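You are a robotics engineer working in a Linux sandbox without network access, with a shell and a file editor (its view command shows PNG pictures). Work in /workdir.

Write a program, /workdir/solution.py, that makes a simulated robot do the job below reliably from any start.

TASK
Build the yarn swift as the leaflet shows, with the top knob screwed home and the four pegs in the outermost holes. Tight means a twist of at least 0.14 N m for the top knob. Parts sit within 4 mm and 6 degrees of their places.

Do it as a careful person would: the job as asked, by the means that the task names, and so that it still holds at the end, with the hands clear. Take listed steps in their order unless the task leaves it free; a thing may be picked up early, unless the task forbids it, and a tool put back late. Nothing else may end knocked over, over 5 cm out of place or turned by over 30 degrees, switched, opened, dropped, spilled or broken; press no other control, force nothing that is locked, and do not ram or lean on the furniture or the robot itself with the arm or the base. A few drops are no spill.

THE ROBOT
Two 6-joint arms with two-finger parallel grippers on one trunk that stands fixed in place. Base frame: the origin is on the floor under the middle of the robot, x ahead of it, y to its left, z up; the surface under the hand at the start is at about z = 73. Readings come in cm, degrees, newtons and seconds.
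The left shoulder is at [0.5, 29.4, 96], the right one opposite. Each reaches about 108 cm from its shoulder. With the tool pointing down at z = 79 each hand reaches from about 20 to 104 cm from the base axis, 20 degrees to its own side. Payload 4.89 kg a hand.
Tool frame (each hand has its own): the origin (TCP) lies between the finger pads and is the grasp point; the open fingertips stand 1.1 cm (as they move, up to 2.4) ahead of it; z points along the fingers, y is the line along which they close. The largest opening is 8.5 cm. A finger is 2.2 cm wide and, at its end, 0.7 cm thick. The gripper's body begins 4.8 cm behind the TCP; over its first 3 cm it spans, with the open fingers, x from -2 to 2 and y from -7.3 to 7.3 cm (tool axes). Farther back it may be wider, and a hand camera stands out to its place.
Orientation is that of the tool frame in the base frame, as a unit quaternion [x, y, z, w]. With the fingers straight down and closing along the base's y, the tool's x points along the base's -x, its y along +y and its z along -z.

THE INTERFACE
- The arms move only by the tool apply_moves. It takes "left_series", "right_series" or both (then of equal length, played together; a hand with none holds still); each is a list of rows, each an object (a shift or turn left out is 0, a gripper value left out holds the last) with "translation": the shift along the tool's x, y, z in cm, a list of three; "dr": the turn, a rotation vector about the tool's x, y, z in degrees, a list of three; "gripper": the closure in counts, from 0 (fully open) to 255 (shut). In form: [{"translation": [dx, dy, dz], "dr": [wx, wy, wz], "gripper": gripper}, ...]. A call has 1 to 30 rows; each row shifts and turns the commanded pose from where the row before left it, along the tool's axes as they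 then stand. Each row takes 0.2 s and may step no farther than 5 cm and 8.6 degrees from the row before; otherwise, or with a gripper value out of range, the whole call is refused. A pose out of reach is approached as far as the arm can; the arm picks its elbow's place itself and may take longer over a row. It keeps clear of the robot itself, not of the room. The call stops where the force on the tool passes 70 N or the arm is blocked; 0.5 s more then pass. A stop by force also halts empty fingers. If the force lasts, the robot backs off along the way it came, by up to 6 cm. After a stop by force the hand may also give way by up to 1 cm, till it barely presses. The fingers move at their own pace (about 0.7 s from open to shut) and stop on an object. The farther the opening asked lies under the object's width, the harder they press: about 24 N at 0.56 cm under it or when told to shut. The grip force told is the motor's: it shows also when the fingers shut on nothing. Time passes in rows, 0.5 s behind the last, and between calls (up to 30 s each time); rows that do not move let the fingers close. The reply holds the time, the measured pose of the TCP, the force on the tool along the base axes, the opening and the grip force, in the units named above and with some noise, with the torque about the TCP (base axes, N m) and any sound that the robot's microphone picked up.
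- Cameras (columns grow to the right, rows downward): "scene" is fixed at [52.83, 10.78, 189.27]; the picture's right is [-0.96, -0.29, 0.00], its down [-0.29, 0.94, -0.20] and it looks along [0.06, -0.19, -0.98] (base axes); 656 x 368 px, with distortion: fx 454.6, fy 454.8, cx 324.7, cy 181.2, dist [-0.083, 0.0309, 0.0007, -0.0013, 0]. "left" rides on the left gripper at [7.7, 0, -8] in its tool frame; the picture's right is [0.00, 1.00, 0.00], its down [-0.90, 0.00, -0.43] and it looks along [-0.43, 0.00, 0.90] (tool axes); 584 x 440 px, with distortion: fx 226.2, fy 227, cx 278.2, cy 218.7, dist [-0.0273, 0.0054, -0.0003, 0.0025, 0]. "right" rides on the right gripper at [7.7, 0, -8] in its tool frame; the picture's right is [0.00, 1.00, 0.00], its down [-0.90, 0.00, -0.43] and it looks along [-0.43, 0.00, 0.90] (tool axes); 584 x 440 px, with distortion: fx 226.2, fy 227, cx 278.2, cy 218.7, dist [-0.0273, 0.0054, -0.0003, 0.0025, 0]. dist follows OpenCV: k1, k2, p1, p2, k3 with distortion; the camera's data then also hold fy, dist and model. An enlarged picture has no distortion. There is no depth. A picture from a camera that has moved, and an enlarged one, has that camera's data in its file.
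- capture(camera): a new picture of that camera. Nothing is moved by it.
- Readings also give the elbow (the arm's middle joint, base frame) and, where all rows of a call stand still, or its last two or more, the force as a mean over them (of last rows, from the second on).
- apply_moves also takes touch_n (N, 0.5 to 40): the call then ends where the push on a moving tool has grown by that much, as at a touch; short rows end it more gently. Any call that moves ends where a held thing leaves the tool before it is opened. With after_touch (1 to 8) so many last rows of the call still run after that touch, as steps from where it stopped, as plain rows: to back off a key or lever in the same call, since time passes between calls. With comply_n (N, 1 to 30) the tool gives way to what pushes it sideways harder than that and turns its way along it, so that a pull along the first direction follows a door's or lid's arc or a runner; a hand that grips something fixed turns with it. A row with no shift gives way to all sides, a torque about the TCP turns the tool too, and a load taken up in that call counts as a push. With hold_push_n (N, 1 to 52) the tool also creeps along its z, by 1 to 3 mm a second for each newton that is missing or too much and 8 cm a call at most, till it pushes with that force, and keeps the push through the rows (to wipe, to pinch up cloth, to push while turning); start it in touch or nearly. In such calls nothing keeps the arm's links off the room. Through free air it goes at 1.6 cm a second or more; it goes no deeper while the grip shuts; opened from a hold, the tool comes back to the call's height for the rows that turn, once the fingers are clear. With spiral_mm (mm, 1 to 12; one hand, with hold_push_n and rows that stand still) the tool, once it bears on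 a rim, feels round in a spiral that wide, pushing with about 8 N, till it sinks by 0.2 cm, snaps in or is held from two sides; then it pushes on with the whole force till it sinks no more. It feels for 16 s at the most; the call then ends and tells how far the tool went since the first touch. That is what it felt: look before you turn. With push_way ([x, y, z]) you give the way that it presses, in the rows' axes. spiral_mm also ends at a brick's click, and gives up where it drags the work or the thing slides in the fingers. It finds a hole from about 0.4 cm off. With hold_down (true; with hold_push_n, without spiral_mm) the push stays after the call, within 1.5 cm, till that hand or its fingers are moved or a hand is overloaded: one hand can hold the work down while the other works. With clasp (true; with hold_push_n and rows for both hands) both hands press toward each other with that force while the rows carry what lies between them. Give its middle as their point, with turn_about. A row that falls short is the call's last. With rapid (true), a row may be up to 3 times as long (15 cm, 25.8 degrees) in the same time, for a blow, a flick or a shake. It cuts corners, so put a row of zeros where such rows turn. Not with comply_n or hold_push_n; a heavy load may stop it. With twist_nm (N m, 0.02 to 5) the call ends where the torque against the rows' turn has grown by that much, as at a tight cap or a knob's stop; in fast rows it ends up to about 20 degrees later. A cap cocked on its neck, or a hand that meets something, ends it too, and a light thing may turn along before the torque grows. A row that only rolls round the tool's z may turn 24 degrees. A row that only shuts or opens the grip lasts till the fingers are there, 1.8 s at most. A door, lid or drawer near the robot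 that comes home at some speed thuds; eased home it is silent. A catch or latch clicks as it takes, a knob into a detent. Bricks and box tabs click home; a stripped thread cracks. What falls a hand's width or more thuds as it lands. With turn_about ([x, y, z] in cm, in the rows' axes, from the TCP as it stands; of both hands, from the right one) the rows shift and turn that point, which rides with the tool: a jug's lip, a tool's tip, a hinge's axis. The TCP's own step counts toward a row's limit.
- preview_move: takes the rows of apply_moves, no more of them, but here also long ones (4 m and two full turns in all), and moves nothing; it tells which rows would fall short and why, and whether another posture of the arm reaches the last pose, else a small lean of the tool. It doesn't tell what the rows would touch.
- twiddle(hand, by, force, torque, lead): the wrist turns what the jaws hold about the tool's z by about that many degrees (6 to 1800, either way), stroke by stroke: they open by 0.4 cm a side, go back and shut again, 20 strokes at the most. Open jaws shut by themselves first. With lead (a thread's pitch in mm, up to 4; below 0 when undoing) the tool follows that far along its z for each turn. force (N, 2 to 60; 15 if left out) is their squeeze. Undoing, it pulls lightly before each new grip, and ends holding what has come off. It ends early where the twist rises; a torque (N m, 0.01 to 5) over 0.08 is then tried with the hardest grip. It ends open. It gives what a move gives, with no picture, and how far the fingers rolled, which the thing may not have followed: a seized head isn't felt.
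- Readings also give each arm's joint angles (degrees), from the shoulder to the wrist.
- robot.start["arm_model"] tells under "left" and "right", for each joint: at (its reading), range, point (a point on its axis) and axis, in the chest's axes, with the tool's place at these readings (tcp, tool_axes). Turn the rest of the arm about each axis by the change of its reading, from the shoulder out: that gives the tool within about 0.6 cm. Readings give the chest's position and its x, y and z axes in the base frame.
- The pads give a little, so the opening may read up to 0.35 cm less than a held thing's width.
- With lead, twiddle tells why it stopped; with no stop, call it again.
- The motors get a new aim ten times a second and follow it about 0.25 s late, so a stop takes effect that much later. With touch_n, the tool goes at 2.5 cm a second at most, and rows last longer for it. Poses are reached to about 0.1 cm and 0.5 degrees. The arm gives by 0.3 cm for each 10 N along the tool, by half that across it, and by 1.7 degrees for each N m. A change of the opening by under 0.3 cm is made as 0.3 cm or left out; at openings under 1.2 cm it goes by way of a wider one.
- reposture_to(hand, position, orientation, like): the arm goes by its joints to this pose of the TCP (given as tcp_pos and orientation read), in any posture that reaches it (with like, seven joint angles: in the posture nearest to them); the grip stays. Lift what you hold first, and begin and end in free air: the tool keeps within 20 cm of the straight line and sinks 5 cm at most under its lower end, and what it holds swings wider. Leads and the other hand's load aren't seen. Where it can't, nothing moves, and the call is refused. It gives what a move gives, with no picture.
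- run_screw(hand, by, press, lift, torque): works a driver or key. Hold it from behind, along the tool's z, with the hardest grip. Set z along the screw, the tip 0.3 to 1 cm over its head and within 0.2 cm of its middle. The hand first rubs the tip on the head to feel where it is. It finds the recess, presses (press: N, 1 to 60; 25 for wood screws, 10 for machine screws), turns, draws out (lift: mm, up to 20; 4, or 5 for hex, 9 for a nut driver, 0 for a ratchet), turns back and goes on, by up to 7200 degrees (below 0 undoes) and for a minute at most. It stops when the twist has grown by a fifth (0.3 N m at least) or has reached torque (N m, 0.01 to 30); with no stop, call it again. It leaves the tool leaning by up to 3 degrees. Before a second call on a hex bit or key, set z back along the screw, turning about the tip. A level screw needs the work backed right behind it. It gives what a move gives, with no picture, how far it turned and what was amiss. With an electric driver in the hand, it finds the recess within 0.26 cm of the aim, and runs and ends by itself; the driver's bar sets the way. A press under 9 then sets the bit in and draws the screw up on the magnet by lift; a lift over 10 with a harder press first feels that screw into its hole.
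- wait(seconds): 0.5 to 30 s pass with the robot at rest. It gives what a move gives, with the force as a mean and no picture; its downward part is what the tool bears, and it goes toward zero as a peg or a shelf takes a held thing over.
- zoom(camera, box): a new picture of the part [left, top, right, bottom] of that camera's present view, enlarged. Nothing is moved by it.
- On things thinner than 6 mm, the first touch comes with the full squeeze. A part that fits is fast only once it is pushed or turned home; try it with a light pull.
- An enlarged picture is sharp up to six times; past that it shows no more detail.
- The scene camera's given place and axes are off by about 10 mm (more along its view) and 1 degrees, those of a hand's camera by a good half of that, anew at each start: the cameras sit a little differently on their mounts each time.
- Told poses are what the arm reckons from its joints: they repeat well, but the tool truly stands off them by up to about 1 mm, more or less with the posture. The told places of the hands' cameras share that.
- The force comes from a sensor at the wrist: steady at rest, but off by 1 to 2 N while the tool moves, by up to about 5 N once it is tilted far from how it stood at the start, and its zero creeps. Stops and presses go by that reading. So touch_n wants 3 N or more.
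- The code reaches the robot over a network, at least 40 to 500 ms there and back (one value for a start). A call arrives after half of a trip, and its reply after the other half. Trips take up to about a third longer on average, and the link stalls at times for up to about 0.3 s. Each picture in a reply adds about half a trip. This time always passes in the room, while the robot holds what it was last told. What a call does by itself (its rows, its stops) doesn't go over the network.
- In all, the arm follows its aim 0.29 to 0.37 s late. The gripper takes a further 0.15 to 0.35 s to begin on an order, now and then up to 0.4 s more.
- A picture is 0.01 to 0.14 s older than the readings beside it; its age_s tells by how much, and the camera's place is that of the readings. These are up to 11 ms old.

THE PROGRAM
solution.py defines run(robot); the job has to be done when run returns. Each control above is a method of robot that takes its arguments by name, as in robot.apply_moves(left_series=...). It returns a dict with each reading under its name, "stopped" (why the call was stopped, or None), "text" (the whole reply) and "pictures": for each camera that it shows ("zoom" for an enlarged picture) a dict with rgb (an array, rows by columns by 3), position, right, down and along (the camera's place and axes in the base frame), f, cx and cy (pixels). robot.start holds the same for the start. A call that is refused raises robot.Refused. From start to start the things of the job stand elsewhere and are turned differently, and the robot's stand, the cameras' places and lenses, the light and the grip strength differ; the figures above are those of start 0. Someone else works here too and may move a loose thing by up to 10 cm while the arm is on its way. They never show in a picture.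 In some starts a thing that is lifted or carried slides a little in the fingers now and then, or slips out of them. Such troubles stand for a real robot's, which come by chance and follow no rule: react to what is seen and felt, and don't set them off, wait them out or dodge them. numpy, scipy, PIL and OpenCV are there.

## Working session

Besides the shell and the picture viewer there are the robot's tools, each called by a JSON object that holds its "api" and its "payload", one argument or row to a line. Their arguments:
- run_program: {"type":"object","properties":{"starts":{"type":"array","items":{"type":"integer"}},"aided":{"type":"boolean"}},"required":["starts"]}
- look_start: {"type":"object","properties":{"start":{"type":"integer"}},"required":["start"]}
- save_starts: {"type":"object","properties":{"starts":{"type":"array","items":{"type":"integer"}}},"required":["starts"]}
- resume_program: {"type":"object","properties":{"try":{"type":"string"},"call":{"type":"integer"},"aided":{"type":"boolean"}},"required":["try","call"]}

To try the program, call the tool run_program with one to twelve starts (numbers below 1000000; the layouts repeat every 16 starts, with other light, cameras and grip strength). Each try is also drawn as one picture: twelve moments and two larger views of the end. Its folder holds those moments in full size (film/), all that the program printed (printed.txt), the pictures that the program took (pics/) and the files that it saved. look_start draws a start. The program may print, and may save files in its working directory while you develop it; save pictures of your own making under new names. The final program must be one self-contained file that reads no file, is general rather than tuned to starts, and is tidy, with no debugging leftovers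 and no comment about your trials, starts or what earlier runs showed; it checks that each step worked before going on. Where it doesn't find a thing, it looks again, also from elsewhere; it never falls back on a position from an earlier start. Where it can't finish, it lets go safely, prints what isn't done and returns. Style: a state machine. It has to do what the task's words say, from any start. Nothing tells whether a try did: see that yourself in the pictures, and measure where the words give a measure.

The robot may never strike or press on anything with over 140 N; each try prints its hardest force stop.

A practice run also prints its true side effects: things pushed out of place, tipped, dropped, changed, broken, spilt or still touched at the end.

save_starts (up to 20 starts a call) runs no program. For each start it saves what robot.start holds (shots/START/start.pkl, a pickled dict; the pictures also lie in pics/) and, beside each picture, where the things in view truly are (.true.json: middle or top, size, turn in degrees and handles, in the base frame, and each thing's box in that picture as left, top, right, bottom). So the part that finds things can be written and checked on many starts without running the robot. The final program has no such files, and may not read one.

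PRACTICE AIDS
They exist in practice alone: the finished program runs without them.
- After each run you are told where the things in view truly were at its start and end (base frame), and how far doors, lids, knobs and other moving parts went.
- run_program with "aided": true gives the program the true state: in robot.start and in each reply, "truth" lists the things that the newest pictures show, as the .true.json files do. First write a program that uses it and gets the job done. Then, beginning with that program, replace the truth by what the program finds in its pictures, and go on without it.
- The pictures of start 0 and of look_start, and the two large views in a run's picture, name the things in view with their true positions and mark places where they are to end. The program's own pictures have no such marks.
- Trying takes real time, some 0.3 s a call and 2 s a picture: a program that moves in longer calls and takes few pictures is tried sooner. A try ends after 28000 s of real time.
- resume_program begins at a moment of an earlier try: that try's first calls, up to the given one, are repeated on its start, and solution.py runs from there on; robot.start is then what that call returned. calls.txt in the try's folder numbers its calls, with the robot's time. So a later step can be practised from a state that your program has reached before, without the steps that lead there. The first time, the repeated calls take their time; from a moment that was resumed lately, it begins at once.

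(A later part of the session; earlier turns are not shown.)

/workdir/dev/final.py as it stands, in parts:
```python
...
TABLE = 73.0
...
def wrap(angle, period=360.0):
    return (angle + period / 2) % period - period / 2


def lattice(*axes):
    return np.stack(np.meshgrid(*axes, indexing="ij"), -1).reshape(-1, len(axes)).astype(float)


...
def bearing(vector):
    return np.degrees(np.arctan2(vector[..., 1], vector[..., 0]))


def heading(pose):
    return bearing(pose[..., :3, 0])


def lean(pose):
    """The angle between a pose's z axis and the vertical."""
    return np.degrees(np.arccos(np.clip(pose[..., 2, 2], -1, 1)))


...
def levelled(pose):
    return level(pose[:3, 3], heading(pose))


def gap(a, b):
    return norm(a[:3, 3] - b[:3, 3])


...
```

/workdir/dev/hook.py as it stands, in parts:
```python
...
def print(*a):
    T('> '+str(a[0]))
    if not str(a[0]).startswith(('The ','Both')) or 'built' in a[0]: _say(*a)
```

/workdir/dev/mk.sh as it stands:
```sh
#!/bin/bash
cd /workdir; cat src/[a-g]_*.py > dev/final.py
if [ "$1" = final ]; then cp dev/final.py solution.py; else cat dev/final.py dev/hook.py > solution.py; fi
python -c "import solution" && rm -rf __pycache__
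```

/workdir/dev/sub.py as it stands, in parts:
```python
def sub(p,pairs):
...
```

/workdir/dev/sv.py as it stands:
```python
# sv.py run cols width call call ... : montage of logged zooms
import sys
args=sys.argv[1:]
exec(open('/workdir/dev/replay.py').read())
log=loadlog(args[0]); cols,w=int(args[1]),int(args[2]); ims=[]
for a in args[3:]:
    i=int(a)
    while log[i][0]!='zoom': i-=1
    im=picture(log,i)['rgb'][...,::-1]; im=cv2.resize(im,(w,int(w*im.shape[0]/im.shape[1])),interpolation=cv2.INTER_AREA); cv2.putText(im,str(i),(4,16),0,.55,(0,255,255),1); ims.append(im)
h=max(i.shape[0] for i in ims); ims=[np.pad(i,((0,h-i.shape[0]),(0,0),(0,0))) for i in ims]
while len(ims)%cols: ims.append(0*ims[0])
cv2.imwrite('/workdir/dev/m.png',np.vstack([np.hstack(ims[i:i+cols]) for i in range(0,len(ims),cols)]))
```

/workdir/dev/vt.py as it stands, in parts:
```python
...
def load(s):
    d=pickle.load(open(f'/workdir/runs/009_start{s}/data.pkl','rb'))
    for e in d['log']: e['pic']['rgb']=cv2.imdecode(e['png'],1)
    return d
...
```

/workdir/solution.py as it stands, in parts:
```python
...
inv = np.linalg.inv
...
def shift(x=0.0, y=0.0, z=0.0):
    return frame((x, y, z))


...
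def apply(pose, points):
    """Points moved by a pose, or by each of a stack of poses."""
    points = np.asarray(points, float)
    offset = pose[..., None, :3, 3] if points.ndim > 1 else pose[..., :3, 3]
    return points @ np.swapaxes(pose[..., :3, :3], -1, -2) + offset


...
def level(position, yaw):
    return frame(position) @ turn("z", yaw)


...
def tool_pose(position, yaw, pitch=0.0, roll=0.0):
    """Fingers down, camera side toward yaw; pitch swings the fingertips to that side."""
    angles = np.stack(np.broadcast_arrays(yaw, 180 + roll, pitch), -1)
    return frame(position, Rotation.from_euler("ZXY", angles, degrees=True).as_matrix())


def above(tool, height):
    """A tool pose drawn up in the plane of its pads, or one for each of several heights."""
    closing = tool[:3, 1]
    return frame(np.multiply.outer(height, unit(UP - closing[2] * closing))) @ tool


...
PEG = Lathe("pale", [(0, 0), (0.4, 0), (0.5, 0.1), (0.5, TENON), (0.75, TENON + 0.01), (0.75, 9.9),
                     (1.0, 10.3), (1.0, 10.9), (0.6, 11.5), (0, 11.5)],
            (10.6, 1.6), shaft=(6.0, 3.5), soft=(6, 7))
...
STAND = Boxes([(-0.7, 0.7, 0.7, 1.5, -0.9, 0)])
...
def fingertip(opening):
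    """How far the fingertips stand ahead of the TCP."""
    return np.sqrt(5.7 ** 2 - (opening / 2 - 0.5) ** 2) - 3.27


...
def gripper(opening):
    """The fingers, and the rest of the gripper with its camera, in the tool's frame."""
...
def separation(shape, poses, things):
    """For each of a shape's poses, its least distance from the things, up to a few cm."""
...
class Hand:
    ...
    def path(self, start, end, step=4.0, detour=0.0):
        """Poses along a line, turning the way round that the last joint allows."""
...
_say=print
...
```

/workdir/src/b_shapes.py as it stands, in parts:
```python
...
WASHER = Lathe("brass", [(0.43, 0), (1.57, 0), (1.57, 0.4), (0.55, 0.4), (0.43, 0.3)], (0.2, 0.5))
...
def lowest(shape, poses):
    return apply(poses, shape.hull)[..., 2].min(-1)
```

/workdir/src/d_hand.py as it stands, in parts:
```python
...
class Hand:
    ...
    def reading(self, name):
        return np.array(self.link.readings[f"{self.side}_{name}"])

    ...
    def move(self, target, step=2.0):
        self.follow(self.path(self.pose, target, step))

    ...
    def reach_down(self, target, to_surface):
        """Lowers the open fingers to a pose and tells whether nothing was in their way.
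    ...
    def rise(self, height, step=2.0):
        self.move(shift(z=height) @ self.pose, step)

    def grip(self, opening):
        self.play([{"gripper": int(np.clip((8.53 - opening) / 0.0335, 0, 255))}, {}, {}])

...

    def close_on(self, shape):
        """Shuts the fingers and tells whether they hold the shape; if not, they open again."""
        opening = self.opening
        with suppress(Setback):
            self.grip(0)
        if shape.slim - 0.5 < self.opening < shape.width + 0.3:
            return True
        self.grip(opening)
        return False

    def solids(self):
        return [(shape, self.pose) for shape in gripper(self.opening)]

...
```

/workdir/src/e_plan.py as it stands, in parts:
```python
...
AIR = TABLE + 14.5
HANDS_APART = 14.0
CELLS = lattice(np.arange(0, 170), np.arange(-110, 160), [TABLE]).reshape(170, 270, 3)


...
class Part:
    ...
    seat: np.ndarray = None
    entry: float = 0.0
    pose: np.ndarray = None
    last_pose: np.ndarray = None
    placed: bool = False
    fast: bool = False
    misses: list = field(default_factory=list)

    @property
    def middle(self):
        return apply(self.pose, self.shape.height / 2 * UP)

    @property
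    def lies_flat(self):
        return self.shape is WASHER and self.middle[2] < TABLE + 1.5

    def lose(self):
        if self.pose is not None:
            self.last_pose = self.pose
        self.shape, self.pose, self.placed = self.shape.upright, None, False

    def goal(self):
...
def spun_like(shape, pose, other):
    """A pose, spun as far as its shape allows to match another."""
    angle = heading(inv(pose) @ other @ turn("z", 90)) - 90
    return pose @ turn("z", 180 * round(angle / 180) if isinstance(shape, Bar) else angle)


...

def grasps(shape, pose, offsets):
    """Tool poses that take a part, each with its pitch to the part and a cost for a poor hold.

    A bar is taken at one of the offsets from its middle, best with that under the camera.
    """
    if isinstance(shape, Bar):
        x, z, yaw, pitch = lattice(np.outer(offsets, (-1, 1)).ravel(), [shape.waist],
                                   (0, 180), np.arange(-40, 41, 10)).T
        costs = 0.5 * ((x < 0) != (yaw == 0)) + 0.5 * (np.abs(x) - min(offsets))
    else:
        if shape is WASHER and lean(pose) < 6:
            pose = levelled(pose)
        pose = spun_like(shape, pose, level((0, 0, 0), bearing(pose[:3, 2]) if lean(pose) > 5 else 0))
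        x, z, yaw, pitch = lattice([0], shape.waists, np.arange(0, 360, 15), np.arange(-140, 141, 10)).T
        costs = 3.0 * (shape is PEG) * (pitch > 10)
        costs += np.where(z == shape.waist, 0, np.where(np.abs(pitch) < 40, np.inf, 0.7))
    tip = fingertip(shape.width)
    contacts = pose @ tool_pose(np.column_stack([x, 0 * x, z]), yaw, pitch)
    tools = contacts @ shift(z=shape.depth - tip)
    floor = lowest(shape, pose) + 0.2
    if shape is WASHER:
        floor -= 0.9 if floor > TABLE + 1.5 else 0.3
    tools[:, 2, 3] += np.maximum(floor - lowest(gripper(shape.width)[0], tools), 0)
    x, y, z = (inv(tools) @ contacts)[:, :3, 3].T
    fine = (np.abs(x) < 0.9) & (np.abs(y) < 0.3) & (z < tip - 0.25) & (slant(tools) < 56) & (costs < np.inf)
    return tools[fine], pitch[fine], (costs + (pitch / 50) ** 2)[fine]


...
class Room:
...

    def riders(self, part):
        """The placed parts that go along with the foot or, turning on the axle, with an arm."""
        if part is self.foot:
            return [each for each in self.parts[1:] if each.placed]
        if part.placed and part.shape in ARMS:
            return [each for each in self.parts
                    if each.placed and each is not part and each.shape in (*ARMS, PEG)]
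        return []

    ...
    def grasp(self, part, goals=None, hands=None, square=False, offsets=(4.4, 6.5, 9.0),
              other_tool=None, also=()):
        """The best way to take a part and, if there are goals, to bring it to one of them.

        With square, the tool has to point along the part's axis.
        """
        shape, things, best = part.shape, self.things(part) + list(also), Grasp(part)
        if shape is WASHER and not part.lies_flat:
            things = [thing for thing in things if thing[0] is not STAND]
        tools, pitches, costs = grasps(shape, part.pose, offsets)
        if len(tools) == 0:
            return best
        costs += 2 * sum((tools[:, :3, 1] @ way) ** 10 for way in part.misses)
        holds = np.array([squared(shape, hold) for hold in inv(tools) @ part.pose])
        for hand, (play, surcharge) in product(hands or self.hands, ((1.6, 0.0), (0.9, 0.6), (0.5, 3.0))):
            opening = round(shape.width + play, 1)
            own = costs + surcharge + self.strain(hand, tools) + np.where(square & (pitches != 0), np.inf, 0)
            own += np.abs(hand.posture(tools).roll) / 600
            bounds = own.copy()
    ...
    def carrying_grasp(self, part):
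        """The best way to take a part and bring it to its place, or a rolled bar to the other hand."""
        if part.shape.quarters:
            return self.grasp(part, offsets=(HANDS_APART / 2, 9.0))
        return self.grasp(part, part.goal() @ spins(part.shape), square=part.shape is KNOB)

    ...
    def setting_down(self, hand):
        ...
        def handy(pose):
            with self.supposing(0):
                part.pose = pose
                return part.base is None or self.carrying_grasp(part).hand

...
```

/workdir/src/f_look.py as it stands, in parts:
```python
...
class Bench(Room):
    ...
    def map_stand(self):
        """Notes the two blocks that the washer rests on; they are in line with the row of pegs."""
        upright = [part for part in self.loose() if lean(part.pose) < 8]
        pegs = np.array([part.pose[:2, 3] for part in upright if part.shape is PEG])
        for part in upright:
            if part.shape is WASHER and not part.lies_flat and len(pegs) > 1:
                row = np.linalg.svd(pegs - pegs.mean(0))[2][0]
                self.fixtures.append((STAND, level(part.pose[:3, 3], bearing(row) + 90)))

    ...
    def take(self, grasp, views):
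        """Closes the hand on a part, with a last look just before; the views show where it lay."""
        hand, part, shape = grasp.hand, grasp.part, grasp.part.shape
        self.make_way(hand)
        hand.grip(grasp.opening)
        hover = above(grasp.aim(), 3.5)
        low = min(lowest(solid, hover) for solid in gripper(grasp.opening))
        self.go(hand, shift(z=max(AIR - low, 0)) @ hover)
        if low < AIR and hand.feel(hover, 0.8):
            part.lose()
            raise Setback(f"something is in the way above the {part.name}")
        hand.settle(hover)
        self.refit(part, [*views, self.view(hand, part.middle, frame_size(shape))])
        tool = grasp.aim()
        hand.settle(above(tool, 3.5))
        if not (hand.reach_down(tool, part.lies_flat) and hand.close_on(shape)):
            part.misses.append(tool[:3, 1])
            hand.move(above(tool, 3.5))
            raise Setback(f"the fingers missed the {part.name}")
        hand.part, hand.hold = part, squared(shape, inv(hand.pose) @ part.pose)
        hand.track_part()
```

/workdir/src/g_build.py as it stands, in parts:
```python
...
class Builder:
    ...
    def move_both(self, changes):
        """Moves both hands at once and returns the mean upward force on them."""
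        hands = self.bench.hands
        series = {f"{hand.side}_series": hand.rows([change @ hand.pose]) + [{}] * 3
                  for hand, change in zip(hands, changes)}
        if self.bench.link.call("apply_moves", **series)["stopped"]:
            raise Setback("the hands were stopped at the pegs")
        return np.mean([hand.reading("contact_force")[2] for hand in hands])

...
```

```bash
cd /workdir; for r in runs/044*; do echo == $r; awk '/The spacer is on/{p=1} /PICK washer/{if(p){print; exit}} p' $r/trace.txt | cut -c1-150 | tail -n +3; done; grep -B8 -A3 "something is in the way" runs/044_start5/trace.txt | cut -c1-150 | head -16
```

```text
== runs/044_start10
 217   487   refit washer q0.76 at [39.25 -18.53 75.00] y-6 l2.1 E[-0.05 -0.03 0.10] tl0
 220   514    apply l z80.21 F[0.5, -0.8, 0.2] w4.71 
 225   520   refit washer q0.76 at [39.26 -18.53 75.00] y-9 l1.7 E[-0.04 -0.03 0.10] tl0
 230   528    apply l z76.72 F[0.3, -0.1, 0.6] w4.71 
 232   531   took washer left ang [-0.09 -10.21 -0.24] w3.04
 235   534   hold washer q0.78 at [39.06 -18.59 78.67] y-0 l2.0 E[-0.24 0.01 -0.13] tl0 in [-0.08 -0.00 2.41]
 235   534 PICK washer -> PLACE
== runs/044_start151
 259   554   refit washer q0.77 at [41.98 -33.93 74.89] y1 l1.7 E[-0.02 0.07 -0.01] tl0
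 262   575    apply l z80.21 F[0.8, 0.3, -0.2] w4.84 
 267   581   refit washer q0.78 at [41.99 -33.96 74.85] y-2 l1.4 E[-0.01 0.04 -0.05] tl0
 272   589    apply l z76.70 F[0.4, -0.8, -0.2] w4.84 
 274   592   took washer left ang [15.03 -10.00 -0.42] w3.24
 277   594   hold washer q0.73 at [41.80 -33.98 78.72] y15 l1.7 E[-0.10 0.02 -0.18] tl0 in [-0.06 -0.01 2.19]
 277   594 PICK washer -> PLACE
== runs/044_start157
 230   494   refit washer q0.73 at [43.09 10.06 74.91] y1 l0.9 E[-0.01 0.06 0.01] tl0
 233   513    apply l z80.13 F[0.2, -0.4, 0.3] w4.88 
 238   518   refit washer q0.62 at [43.10 10.05 74.93] y-7 l1.1 E[-0.00 0.05 0.03] tl0
 242   525    apply l z76.69 F[-0.1, -0.5, 0.8] w4.88 
 247   533   took washer left ang [45.00 -9.98 -0.09] w3.20
 250   535   hold washer q0.75 at [42.82 9.75 78.54] y45 l1.7 E[-0.18 -0.15 -0.16] tl0 in [-0.29 -0.01 2.43]
 250   535 PICK washer -> PLACE
== runs/044_start168
 226   548   refit washer q0.74 at [43.25 -24.16 75.04] y-7 l2.0 E[0.15 -0.16 0.14] tl0
 229   571    apply l z80.22 F[-0.1, 0.1, -1.1] w4.85 
 234   577   refit washer q0.61 at [43.25 -24.15 75.09] y-14 l0.9 E[0.15 -0.15 0.19] tl0
 239   586    apply l z76.93 F[0.2, 0.1, -1.3] w4.85 
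 244   595   took washer left ang [14.99 -10.06 0.05] w3.12
 247   597   hold washer q0.71 at [43.02 -24.25 78.93] y15 l0.2 E[-0.18 -0.15 0.03] tl0 in [-0.09 -0.02 2.27]
 247   597 PICK washer -> PLACE
== runs/044_start2
 200   443   refit washer q0.76 at [43.36 -8.56 74.86] y-2 l2.7 E[0.06 0.04 -0.04] tl0
 203   465    apply l z80.17 F[-0.4, -0.1, 0.6] w4.75 
 206   468   refit washer q0.75 at [43.36 -8.56 74.87] y-7 l1.6 E[0.06 0.04 -0.03] tl0
 211   476    apply l z76.73 F[-0.4, -0.3, 0.2] w4.75 
 216   484   took washer left ang [14.75 -9.93 0.13] w3.27
 219   486   hold washer q0.75 at [43.38 -8.60 78.84] y15 l1.0 E[-0.02 0.00 -0.06] tl0 in [0.01 -0.02 2.04]
 219   486 PICK washer -> PLACE
== runs/044_start5
 223   484   refit washer q0.75 at [45.11 -7.27 75.01] y-6 l2.4 E[-0.09 0.13 0.11] tl0
 227   516    apply r z80.24 F[0.3, -0.8, 0.6] w4.72 
 232   521   refit washer q0.61 at [45.15 -7.27 75.09] y-11 l1.9 E[-0.05 0.13 0.19] tl0
 236   527    apply r z76.86 F[0.2, -0.9, 0.5] w4.72 
 238   530   took washer right ang [-179.81 19.81 0.43] w3.04
 241   533   hold washer q0.72 at [45.15 -7.22 78.93] y-180 l1.5 E[0.05 0.08 0.03] tl0 in [-0.19 0.03 2.20]
 241   533 PICK washer -> PLACE
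  69   164   ident yarn peg q0.52 at [34.24 -2.64 79.84] y-3 l0.3 E[-0.06 0.06 0.14] tl0; left 4
  73   172   ident spacer q0.67 at [38.35 6.33 74.57] y2 l22.2 E[-0.05 0.13 -0.03] tl23; left 3
  77   182   ident top knob q0.55 at [49.35 -22.16 75.21] y-1 l1.0 E[0.05 0.04 0.01] tl0; left 2
  88   212   ident swift arm q0.64 at [88.40 30.88 75.49] y121 l1.6 E[-0.10 0.08 -0.01] tl0 dy-0.2; left 1
  92   227   ident swift arm q0.68 at [94.05 34.24 75.54] y121 l1.0 E[-0.15 -0.06 0.04] tl180 dy-0.1; left 0
  92   227 SURVEY foot -> CHOOSE
 100   244   refit foot q0.76 at [67.32 5.33 76.81] y112 l0.0 E[-0.08 0.03 0.01] tl0 dy-0.3
 103   253    apply l z82.55 F[0.2, 0.4, 1.4] w5.63 stopped in row 10 (left hand): the force
 103   253  ! take: something is in the way above the foot
 103   253  ! site: something is in the way above the foot
 103   253 > Setback in site: something is in the way above the foot.
 103   253 RECOVER foot -> CHOOSE
 113   276   ident swift foot q0.70 at [66.10 -0.63 76.82] y111 l0.2 E[-0.10 0.07 0.02] tl0 dy-0.3; left 0
 113   276 SEARCH foot -> CHOOSE
```

```bash
cd /workdir; python - <<'E'
import pickle,glob,numpy as np
for run,a in (('044_start151',272),('044_start2',212),('044_start157',244),('044_start10',230)):
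  L=sum((pickle.load(open(f,'rb')) for f in sorted(glob.glob(f'runs/{run}/log*.pkl'))),[])
  print(run)
  for i in range(a,a+8):
    n,k,r=L[i]
    if n=='apply_moves':
        print(i,len(k['left_series']),r['left_tcp_pos'],r['left_contact_force'],r['left_torque'],r['left_grip_width'])
E
python dev/sv.py 044_start2 3 520 198 200 206 218 219
```

```text
044_start151
272 8 [42.3, -33.93, 76.7] [0.4, -0.8, -0.2] [0.1, 0.03, 0.0] 4.84
273 3 [42.28, -33.91, 76.66] [0.3, -0.4, 0.2] [0.06, -0.01, 0.02] 4.84
274 3 [42.28, -33.9, 76.67] [0.7, -0.6, 0.2] [0.32, 0.17, -0.13] 3.24
275 8 [42.22, -33.87, 80.66] [0.7, -0.5, -4.9] [0.18, 0.1, -0.05] 3.24
278 22 [70.02, -2.61, 85.63] [-0.1, 0.0, -3.7] [0.08, -0.03, 0.01] 3.24
044_start2
212 3 [43.66, -8.56, 76.63] [-0.7, -0.2, 0.2] [0.05, -0.1, 0.0] 4.75
213 3 [43.65, -8.58, 76.64] [0.1, 0.1, 0.1] [-0.01, 0.01, 0.01] 4.75
214 3 [43.71, -8.48, 76.73] [0.0, 0.1, 0.3] [0.0, -0.01, 0.01] 4.75
215 3 [43.68, -8.56, 76.64] [-0.2, -0.5, 0.1] [0.08, -0.04, 0.0] 4.75
216 3 [43.68, -8.55, 76.65] [0.1, -0.6, 0.3] [-0.15, -0.11, -0.05] 3.27
217 8 [43.72, -8.54, 80.66] [0.0, -0.3, -4.4] [0.13, 0.01, -0.02] 3.27
044_start157
244 3 [43.3, 10.29, 76.72] [-0.1, -0.1, 0.5] [0.01, -0.01, 0.0] 4.88
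245 3 [43.3, 10.29, 76.73] [0.0, -0.3, 0.2] [0.04, 0.0, 0.02] 4.88
246 3 [43.37, 10.23, 76.72] [0.0, 0.0, 0.8] [0.0, 0.0, -0.01] 4.88
247 3 [43.36, 10.24, 76.72] [-0.2, -0.2, 1.0] [0.09, 0.04, -0.09] 3.2
248 8 [43.32, 10.24, 80.69] [-0.3, -0.7, 0.1] [0.07, -0.03, 0.0] 3.04
251 24 [48.89, 55.59, 85.94] [0.3, -1.1, 0.5] [0.17, 0.06, -0.01] 3.04
044_start10
230 8 [39.54, -18.56, 76.72] [0.3, -0.1, 0.6] [0.01, 0.03, 0.02] 4.71
231 3 [39.55, -18.57, 76.82] [0.3, -0.6, 0.1] [0.07, 0.06, 0.0] 4.71
232 3 [39.57, -18.64, 76.97] [0.7, -1.6, 3.1] [0.03, 0.11, -0.01] 3.04
233 8 [39.56, -18.58, 80.83] [0.7, -0.2, -0.6] [0.02, 0.12, 0.0] 3.04
236 15 [58.7, -2.97, 86.06] [0.7, -0.2, -0.4] [0.0, 0.11, -0.01] 3.04
```

View /workdir/dev/m.png

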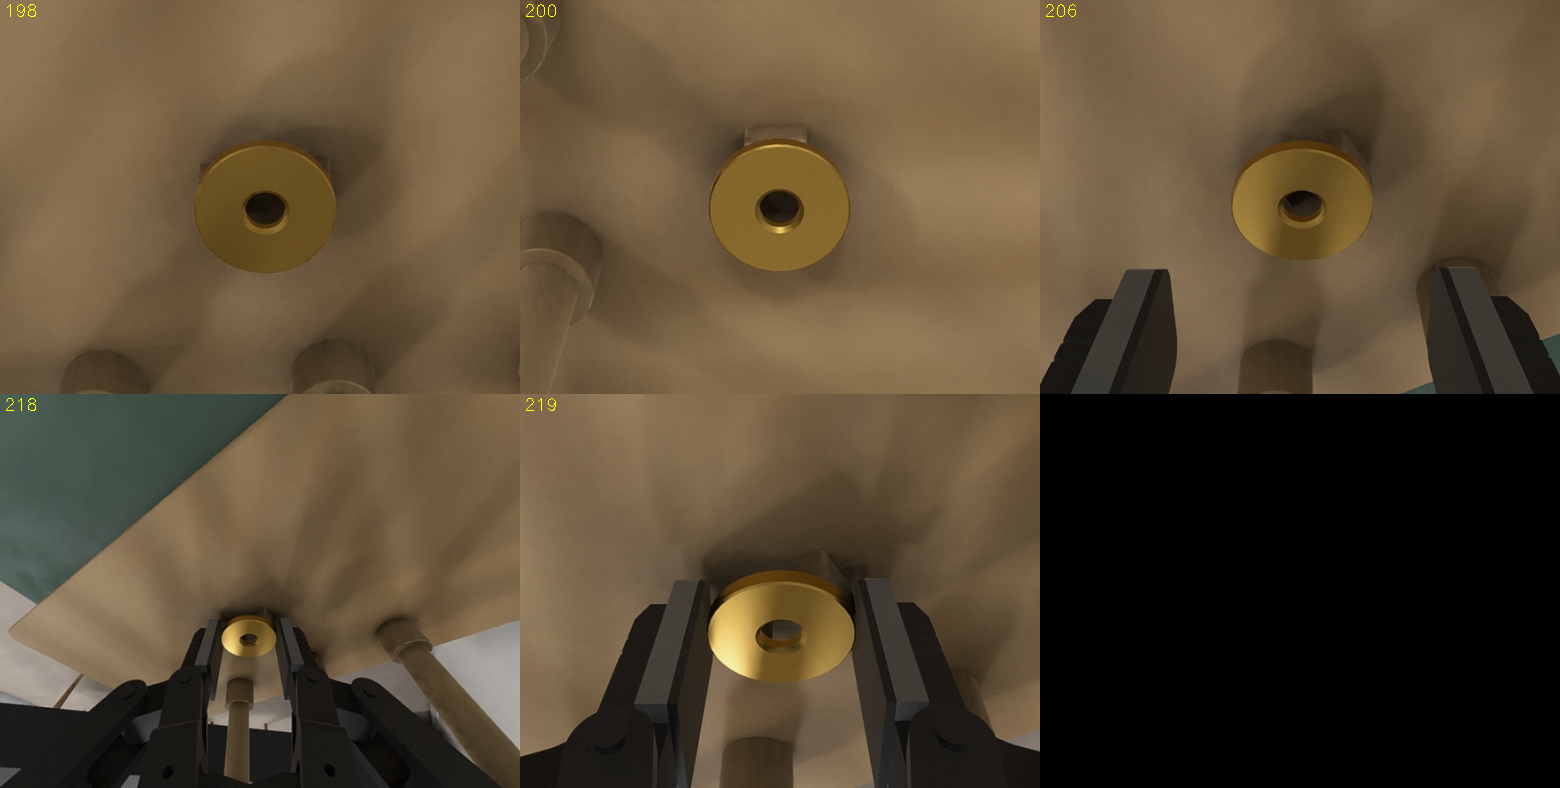

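```bash
cd /workdir; cat dev/t15.py | head -30; cat > dev/t40.py <<'E'
import sys; sys.path[:0]=['/workdir','/workdir/dev']
from solution import *
import numpy as np
pegs=[(PEG,shift(x,5.5,73.95)) for x in (-10.5,-4.5,1.5,7.5)]
W=shift(z=74.7); st=level((0,0,74.7),90)
for opening in (4.7,4.0):
  f,b=gripper(opening); print('opening',opening)
  for yaw in range(0,360,5):
    row=[]
    for p in (-30,-20,-10,0,10,20,30):
        t=W@tool_pose((0,0,.2),yaw,p)@shift(z=.5-fingertip(3.14)); ts=above(t,(0,1.5,3.5,6,9))
        row.append(min(separation(f,ts,pegs).min(),separation(b,ts,pegs).min()))
    w=np.ptp(apply(inv(t)@st,STAND.hull)[:,1])
    if (w<3.02 and max(row)>.3) or yaw in (125,305): _say=__import__('builtins').print; _say(yaw,'w%.2f'%w,np.round(row,2))
E
python dev/t40.py 2>&1 | tail -60
```

```text
exec(open('/workdir/dev/replay.py').read())
def offline(run,call,zooms):
    log=loadlog(run); S=pickle.load(open(f'/workdir/runs/{run}/snaps.pkl','rb')); S=pickle.loads(S[max(k for k in S if k<=call)])
    r=Replay(run); tap=TAP[0]=Tap(r); B=Builder(tap); restore(B,S); b=B.bench; vs=[]
    for i in zooms:
        j=i
        while 'left_tcp_pos' not in log[j][2]: j-=1
        b.link.readings=log[j][2]; h=b.hands[log[i][1]['camera']=='right']; tap.truth=log[i][2].get('truth')
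        vs.append(pview(picture(log,i),h.mount,[s for e in b.hands for s in e.solids()]))
    return B,b,vs,log
if __name__=='__main__':
    log=loadlog('015_start13'); z=[i for i in range(456,463) if log[i][0]=='zoom']; print(z)
    for d in (np.eye(4),level((6,-4,0),0)):
        B,b,vs,log=offline('015_start13',440,z[::2]); b.put(b.foot,d@b.foot.pose@turn('z',-20*(d[0,3]>0))); b.foot.lose(); b.look=lambda *a:vs; t=time.time(); b.find_swift(); _say(time.time()-t,TRACE[-2:])
Traceback (most recent call last):
  File "/workdir/dev/t40.py", line 7, in <module>
    f,b=gripper(opening); print('opening',opening)
                          ~~~~~^^^^^^^^^^^^^^^^^^^
  File "/workdir/solution.py", line 2396, in print
    T('> '+str(a[0]))
    ~^^^^^^^^^^^^^^^^
  File "/workdir/solution.py", line 2318, in T
    def T(x): TRACE.append('%4d %5.0f %s'%(len(TAP[0].log)-1,TAP[0].t,x))
                                               ^^^^^^^^^^
AttributeError: 'NoneType' object has no attribute 'log'
```

```bash
cd /workdir; sed -i 's/from solution import/from final import/' dev/t40.py; python dev/t40.py 2>&1 | tail -60
```

```text
opening 4.7
40 w3.00 [-1.84 -1.3  -0.66 -0.59 -0.59 -0.44  0.36]
90 w3.00 [-1.87 -0.94  0.44 -0.37  0.59  1.7   3.04]
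125 w3.26 [-1.86 -1.88 -1.01 -0.42  0.81  1.62  1.89]
140 w3.00 [-1.46 -1.89 -1.81 -0.51  0.45  1.08  1.34]
145 w2.87 [-1.18 -1.79 -1.87 -0.96 -0.03  0.62  1.12]
150 w2.71 [-1.2  -1.62 -1.84 -1.41 -0.52  0.13  0.79]
155 w2.54 [-1.26 -1.39 -1.82 -1.42 -0.87 -0.35  0.31]
220 w3.00 [ 0.36 -0.44 -0.59 -0.59 -0.59 -1.3  -1.84]
270 w3.00 [ 3.51  2.86  0.93 -0.42 -0.92 -0.94 -1.87]
305 w3.26 [ 1.89  1.62  1.6   0.27 -1.01 -1.88 -1.86]
320 w3.00 [ 1.34  1.08  0.45 -0.51 -1.81 -1.89 -1.46]
325 w2.87 [ 1.12  0.62 -0.03 -0.96 -1.87 -1.79 -1.18]
330 w2.71 [ 0.79  0.13 -0.52 -1.41 -1.84 -1.62 -1.2 ]
335 w2.54 [ 0.31 -0.35 -0.87 -1.42 -1.82 -1.39 -1.26]
opening 4.0
40 w3.00 [-1.88 -1.3  -0.66 -0.59 -0.59 -0.39  0.37]
90 w3.00 [-1.87 -0.94  0.44 -0.37  0.59  1.7   3.04]
125 w3.26 [-1.86 -1.88 -1.01 -0.42  0.81  1.62  1.93]
140 w3.00 [-1.46 -1.89 -1.81 -0.51  0.39  1.03  1.34]
145 w2.87 [-1.24 -1.79 -1.87 -0.96 -0.05  0.58  1.12]
150 w2.71 [-1.2  -1.65 -1.84 -1.41 -0.45  0.14  0.77]
155 w2.54 [-1.26 -1.45 -1.82 -1.42 -0.76 -0.26  0.32]
220 w3.00 [ 0.37 -0.39 -0.59 -0.59 -0.59 -1.3  -1.88]
270 w3.00 [ 3.39  2.86  0.93 -0.42 -0.92 -0.94 -1.87]
305 w3.26 [ 1.93  1.62  1.6   0.27 -1.01 -1.88 -1.86]
320 w3.00 [ 1.34  1.03  0.39 -0.51 -1.81 -1.89 -1.46]
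325 w2.87 [ 1.12  0.58 -0.05 -0.96 -1.87 -1.79 -1.24]
330 w2.71 [ 0.77  0.14 -0.45 -1.41 -1.84 -1.65 -1.2 ]
335 w2.54 [ 0.32 -0.26 -0.76 -1.42 -1.82 -1.45 -1.26]
```

```bash
cd /workdir; python - <<'E'
import sys; sys.path.insert(0,'dev')
from sub import sub
sub('src/e_plan.py',[(("def grasps(shape, pose, offsets):","    tools[:, 2, 3] += np.maximum(floor"),'''def grasps(shape, pose, offsets, stand=None):
    """Tool poses that take a part, each with its pitch to the part and a cost for a poor hold.

    A bar is taken at one of the offsets from its middle, best with that under the camera.
    The fingers reach well below a washer on its stand only where they close past the blocks.
    """
    floor = lowest(shape, pose) + 0.2
    if isinstance(shape, Bar):
        x, z, yaw, pitch = lattice(np.outer(offsets, (-1, 1)).ravel(), [shape.waist],
                                   (0, 180), np.arange(-40, 41, 10)).T
        costs = 0.5 * ((x < 0) != (yaw == 0)) + 0.5 * (np.abs(x) - min(offsets))
    else:
        if shape is WASHER:
            pose = levelled(pose) if lean(pose) < 6 else pose
            floor -= 0.5 if floor > TABLE + 1.5 else 0.3
        pose = spun_like(shape, pose, level((0, 0, 0), bearing(pose[:3, 2]) if lean(pose) > 5 else 0))
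        x, z, yaw, pitch = lattice([0], shape.waists, np.arange(0, 360, 15), np.arange(-140, 141, 10)).T
        costs = 3.0 * (shape is PEG) * (pitch > 10)
        costs += np.where(z == shape.waist, 0, np.where(np.abs(pitch) < 40, np.inf, 0.7))
        if stand is not None:
            pose = level(pose[:3, 3], heading(stand) + PAST_BLOCKS)
            past = np.abs(wrap(yaw + PAST_BLOCKS, 180)) >= PAST_BLOCKS
            costs, floor = costs + 8.0 * ~past, floor - 0.4 * past
    tip = fingertip(shape.width)
    contacts = pose @ tool_pose(np.column_stack([x, 0 * x, z]), yaw, pitch)
    tools = contacts @ shift(z=shape.depth - tip)
'''),
("HANDS_APART = 14.0\n","HANDS_APART = 14.0\nPAST_BLOCKS = 52.5  # the least angle to the washer's two blocks at which the pads miss their corners\n"),
("""        if shape is WASHER and not part.lies_flat:
            things = [thing for thing in things if thing[0] is not STAND]
        tools, pitches, costs = grasps(shape, part.pose, offsets)
""","""        stand = self.stand_under(part)
        things = [thing for thing in things if thing[1] is not stand]
        tools, pitches, costs = grasps(shape, part.pose, offsets, stand)
"""),
("""    def riders(self, part):
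""","""    def stand_under(self, part):
        \"\"\"The pose of the stand if the part is the washer and rests on it, else None.\"\"\"
        return next((pose for shape, pose in self.fixtures
                     if (shape, part.shape) == (STAND, WASHER) and gap(pose, part.pose) < 0.7), None)

    def riders(self, part):
"""),
("return part.base is None or self.carrying_grasp(part).hand","return part.base is None or part.base.pose is None or self.carrying_grasp(part).hand"),
])
sub('src/d_hand.py',[(("    def close_on(self, shape):","    def solids(self):"),'''    def heft(self):
        """The upthrust while the tool is lifted a little."""
        start = self.pose
        self.rise(0.8, 0.4)
        upthrust = self.upthrust
        self.move(start, 0.4)
        return upthrust

    def close_on(self, shape, weigh=False):
        """Shuts the fingers and tells whether they hold the shape; if not, they open again.

        With weigh, they also open if they have caught something heavy along with it.
        """
        opening, unloaded = self.opening, self.upthrust
        with suppress(Setback):
            self.grip(0)
        fits = shape.slim - 0.5 < self.opening < shape.width + 0.3
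        if fits and not (weigh and self.heft() < unloaded - 2.3):
            return True
        self.grip(opening)
        return False

'''),
("""    @property
    def parked(self):""","""    @property
    def upthrust(self):
        return self.reading("contact_force")[2]

    @property
    def parked(self):""")])
sub('src/f_look.py',[("""        if not (hand.reach_down(tool, part.lies_flat) and hand.close_on(shape)):
""","""        flat = part.lies_flat
        if not (hand.reach_down(tool, flat) and hand.close_on(shape, weigh=shape is WASHER and not flat)):
""")])
sub('src/g_build.py',[('np.mean([hand.reading("contact_force")[2] for hand in hands])','np.mean([hand.upthrust for hand in hands])')])
E
sed -n '/^def grasps/,/^def cheapest/p' src/e_plan.py | tail -14; grep -n "def solids" -B3 -A2 src/d_hand.py; dev/mk.sh; cat dev/mock.py | head -60
```

```text
        if stand is not None:
            pose = level(pose[:3, 3], heading(stand) + PAST_BLOCKS)
            past = np.abs(wrap(yaw + PAST_BLOCKS, 180)) >= PAST_BLOCKS
            costs, floor = costs + 8.0 * ~past, floor - 0.4 * past
    tip = fingertip(shape.width)
    contacts = pose @ tool_pose(np.column_stack([x, 0 * x, z]), yaw, pitch)
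    tools = contacts @ shift(z=shape.depth - tip)
    tools[:, 2, 3] += np.maximum(floor - lowest(gripper(shape.width)[0], tools), 0)
    x, y, z = (inv(tools) @ contacts)[:, :3, 3].T
    fine = (np.abs(x) < 0.9) & (np.abs(y) < 0.3) & (z < tip - 0.25) & (slant(tools) < 56) & (costs < np.inf)
    return tools[fine], pitch[fine], (costs + (pitch / 50) ** 2)[fine]


def cheapest(bounds, cost):
210-        self.grip(opening)
211-        return False
212-
213:    def solids(self):
214-        return [(shape, self.pose) for shape in gripper(self.opening)]
215-
import sys,os
exec(open('/workdir/dev/vt.py').read())
for f in sorted(glob.glob('/workdir/src/[d-g]_*.py')): exec(compile(open(f).read(),f,'exec'))
class Fake:
    class Refused(Exception): pass
    def __init__(s,n):
        s.start=pickle.load(open(f'/workdir/shots/{n}/start.pkl','rb')); s.r=dict(s.start); s.t=0; s.calls=0; s.pics=0; s.turns=0
    def apply_moves(s,left_series=None,right_series=None,**k):
        r=dict(s.r); s.calls+=1
        for side,rows in (('left',left_series),('right',right_series)):
            if not rows: continue
            T=frame(r[side+'_tcp_pos'],Rotation.from_quat(r[side+'_orientation']).as_matrix())
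            assert len(rows)<=30
            for row in rows:
                d=np.array(row.get('translation',[0,0,0.])); w=np.array(row.get('dr',[0,0,0.]))
                if norm(d)>5 or norm(w)>8.6: raise s.Refused(f'{d} {w}')
                T=T@frame(d,Rotation.from_rotvec(w,degrees=True).as_matrix())
                if 'gripper' in row:
                    o=max(8.53-0.0335*row['gripper'],0)
                    if row['gripper']>250:
                        p=min((p for p in s.b.parts if p.pose is not None),key=lambda p:p.shape.distance(apply(inv(p.pose),T[:3,3]))); o=p.shape.width-.1
                    r[side+'_grip_width']=o
            r[side+'_tcp_pos']=T[:3,3].tolist(); r[side+'_orientation']=Rotation.from_matrix(T[:3,:3]).as_quat().tolist()
            r[side+'_contact_force']=[0,0,max(0,(83.8+10.6-5.75-.3-T[2,3])*14)]
        s.t+=.2*len(left_series or right_series)+.9
        r['stopped']=None; s.r=r; return r
    def twiddle(s,hand,**k):
        s.turns+=k['by']; s.t+=k['by']/12; r=dict(s.r); r['stopped']='rose to the torque' if s.turns>2000 else ''; r[hand+'_grip_width']=4.4; s.r=r; return r
class MB(Bench):
    def site_faults(s,f): return s.room_faults(f)+s.reach_faults(f)
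    def view(s,*a): s.link.robot.pics+=1; s.link.robot.t+=.6; return None
    def take_overview(s): s.overview=[View(p) for p in start_pics(s.n).values()]
    def calibrate(s,h): h.calibrated=True
    def map_bare_table(s,hand):
        s.bare=s.inside(s.table,CELLS)>2
        s.bare&=LEAFLET.distance(apply(inv(s.fixtures[0][1]),CELLS+UP))>2
        for t in LAY[s.n%16]:
            if t['name'] in('parts board','swift arm'): s.bare&=box_distance(apply(inv(level(t['centre'],t['yaw'])),CELLS*[1,1,0]+UP*t['centre'][2]),np.zeros(3),np.array(t['size'])/2)>(0 if t['name']!='swift arm' else 2)
    def search(s):
        s.searches+=1
        arms=[LOWER_ARM,UPPER_ARM]
        for t in LAY[s.n%16]:
            sh={'swift foot':FOOT,'cross foot':CROSS,'spacer':SPACER,'brass washer':WASHER,'top knob':KNOB,'yarn peg':PEG}.get(t['name'])
            if t['name']=='swift arm': sh=arms[t['tilt']>90]; t=dict(t,tilt=0)
            if sh and s.missing(sh):
                P=level(t['centre'],t['yaw'])@turn('z',90*FLIP*(t['tilt']>5))@turn('y',t['tilt'])@shift(z=-t['size'][2]/2)
                if 5<t['tilt'] and sh.extent<5:
                    bd=min((u for u in LAY[s.n%16] if u['name']=='parts board'),key=lambda u:norm(np.subtract(u['centre'],t['centre']))); Bp=level(bd['centre'],bd['yaw']); q=apply(inv(Bp),np.array(t['centre']))
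                    dirn=bd['yaw']+((0 if q[0]>0 else 180) if abs(q[0])-8.5>abs(q[1])-16 else (90 if q[1]>0 else -90))
                    P=level(t['centre'],dirn)@turn('y',t['tilt'])@shift(z=-t['size'][2]/2)
                if sh is FOOT: P[2,3]=73.2
                if sh is CROSS: P[2,3]+=.2
                s.put(s.missing(sh)[0],P)
        if s.missing(): print('missing',[p.name for p in s.missing()]); raise SystemExit
    def refit(s,part,views,reach=0): pass
    def refit_hold(s,hand,views): pass
    def inspect(s,hand,part):
        s.look(hand,part.goal()[:3,3]+min(part.shape.height/2,3)*UP,(18,7),27,(40,40))
        part.pose=spun_like(part.shape,part.base.pose@part.seat,part.pose)
class MBuilder(Builder):
```

```bash
cd /workdir; python - <<'E'
import sys; sys.path.insert(0,'dev')
from sub import sub
sub('src/f_look.py',[("if lean(part.pose) < 8]","if lean(part.pose) < 15]")])
sub('dev/mock.py',[("class Fake:","Hand.heft=lambda s:s.upthrust\nclass Fake:")])
E
dev/mk.sh; nproc; for g in "0 1 2 3" "4 5 6 7" "8 9 10 11" "12 13 14 15"; do (python dev/mock.py $g > /tmp/mock_${g%% *}.txt 2>&1 &) ; done; sleep 330; cat /tmp/mock_{0,4,8,12}.txt | grep -o "^== .*\|^The yarn.*\|^Not done.*\|^Setback.*\|was:[^;]*\|cpu.*\|.*Error.*" | paste -sd' ' | sed 's/== /\n/g'
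```

```text
2

4 The yarn swift is built. was:R p30 s30 cpu 96s 
5 The yarn swift is built. was:L p19 s19 cpu 82s 
6 The yarn swift is built. was:R p20 s19 cpu 100s 
7 The yarn swift is built. was:R p30 s30 cpu 50s 
8 The yarn swift is built. was:R p30 s30 cpu 88s 
9 The yarn swift is built. was:R p20 s20 cpu 67s 
10 The yarn swift is built. was:R p19 s19 cpu 92s 
11 The yarn swift is built. was:R p20 s20 cpu 66s 
12 The yarn swift is built. was:L p29 s29 cpu 76s 
13 The yarn swift is built. was:L p30 s30 cpu 45s 
14 The yarn swift is built. was:R p20 s19 cpu 70s 
15 The yarn swift is built. was:R p20 s20 cpu 83s
```

```bash
cd /workdir; cat /tmp/mock_0.txt | cut -c1-200; sed -n 60,100p dev/mock.py
```

```text
== 0
The yarn swift is built.
   site 3/10 fault 8.8->0.0; cro:L p0 s0; spa:L p-20 s19; was:R p29 s29; low:L p10 s10; upp:L p20 s19; kno:R p0 s0; TIGHT r 0.3/5.3; peg:R p0 s0; peg:L p0 s0; peg:L p-10 s9; peg:R p0 s0
   sim 1238s calls 345 pics 201 cpu 96s
== 1
The yarn swift is built.
   site 6/0 fault 4.3->0.0; cro:R p0 s0; spa:R p-19 s20; was:R p30 s30; low:L p0 s0; upp:L p0 s0; kno:R p0 s0; TIGHT r 0.2/5.3; peg:L p0 s0; peg:R p0 s0; peg:R p0 s0; peg:L p-10 s10
   sim 1228s calls 343 pics 201 cpu 60s
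== 2
The yarn swift is built.
   site 4/15 fault 8.6->0.0; cro:L p0 s0; spa:R p20 s20; was:R p29 s29; low:L p0 s0; upp:L p10 s9; kno:R* p11 s12; kno:L p0 s0; TIGHT l 0.3/5.3; peg:L p0 s0; peg:L p-10 s10; peg:L p0 s0; peg:L p0 s0
   sim 1253s calls 354 pics 206 cpu 130s
== 3
The yarn swift is built.
   site 3/10 fault 4.9->0.0; cro:L p0 s0; spa:L p-10 s9; was:R p20 s20; low:L p0 s0; upp:L p9 s9; kno:R p0 s0; TIGHT r 0.3/5.4; peg:L p0 s0; peg:L p0 s0; peg:L p0 s0; peg:L p0 s0
   sim 1214s calls 341 pics 201 cpu 48s
        part.pose=spun_like(part.shape,part.base.pose@part.seat,part.pose)
class MBuilder(Builder):
    def lower(s):
        h=s.hand; h.feel(shift(z=h.part.level_goal()[2,3]-h.part.pose[2,3])@h.pose,.3); return True
    stick=lower
    def pick(s):
        st=Builder.pick(s); h=s.hand
        if st is State.SWING: s.log.append('SWING %d'%s.angle); return st
        s.log.append('%s:%s%s p%d s%d'%(s.part.name[:3],h.side[0].upper(),'' if st is State.PLACE else '*',tool_angles(h.pose)[1],slant(h.pose))); return st
    def plan_tighten(s):
        r=Builder.plan_tighten(s); s.log.append('TIGHT %s %.1f/%.1f'%(r[0].hand.side[0],r[0].cost,r[1].cost)); return r
    def site(s):
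        a=s.foot.pose.copy(); f=None; st=Builder.site(s); s.log.append('site %.0f/%.0f fault %.1f->%.1f'%(gap(a,s.foot.pose),wrap(heading(a)-heading(s.foot.pose)),*s.bench.site_faults(np.array([a,s.foot.pose])))); return st
_print=print
def print(*a,**k):
    if str(a[0]).startswith(('The ','Both')) and 'built' not in a[0]: return
    _print(*a,**k)
FLIP=int(os.environ.get('FLIP',0))
for n in [int(a) for a in sys.argv[1:]]:
    r=Fake(n); B=MBuilder(r); B.bench=b=MB(r); b.n=n; B.foot=B.part=b.foot; r.b=b; B.log=[]; B.PATIENCE=2
    t0=time.time(); print('==',n)
    try: B.run()
    except SystemExit: pass
    print('  ','; '.join(B.log)); print('   sim %.0fs calls %d pics %d cpu %.0fs'%(r.t,r.calls,r.pics,time.time()-t0))
```

```bash
cd /workdir; python - <<'E'
import sys; sys.path.insert(0,'dev')
from sub import sub
sub('src/e_plan.py',[("            costs, floor = costs + 8.0 * ~past, floor - 0.4 * past\n","            costs += 8.0 * ~past + (pitch / 20) ** 2\n            floor -= 0.4 * past\n")])
E
dev/mk.sh; echo UNTIL=3 >> solution.py; sed 's/B.PATIENCE=2/B.PATIENCE=2; del b.parts[20:]; _c=B.choose; B.choose=lambda: State.DONE if b.parts[3].placed else _c()/' dev/mock.py > dev/mock3.py; (python dev/mock3.py 0 1 2 4 > /tmp/m1.txt 2>&1 &); python dev/mock3.py 7 8 12 13 | grep -v sim; sleep 20; grep -v sim /tmp/m1.txt
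```

```text
== 7
   site 0/-5 fault 1.7->0.0; cro:R p0 s0; spa:L p-9 s9; was:R p20 s19
== 8
   site 8/-10 fault 10.6->0.0; cro:L p0 s0; spa:L p9 s10; was:R p19 s19
== 12
   site 3/0 fault 2.1->0.0; cro:L p2 s2; spa:L p0 s0; was:L p19 s19
== 13
   site 4/-25 fault 8.5->1.3; cro:L p0 s0; spa:L p-18 s21; was:L p20 s19
```

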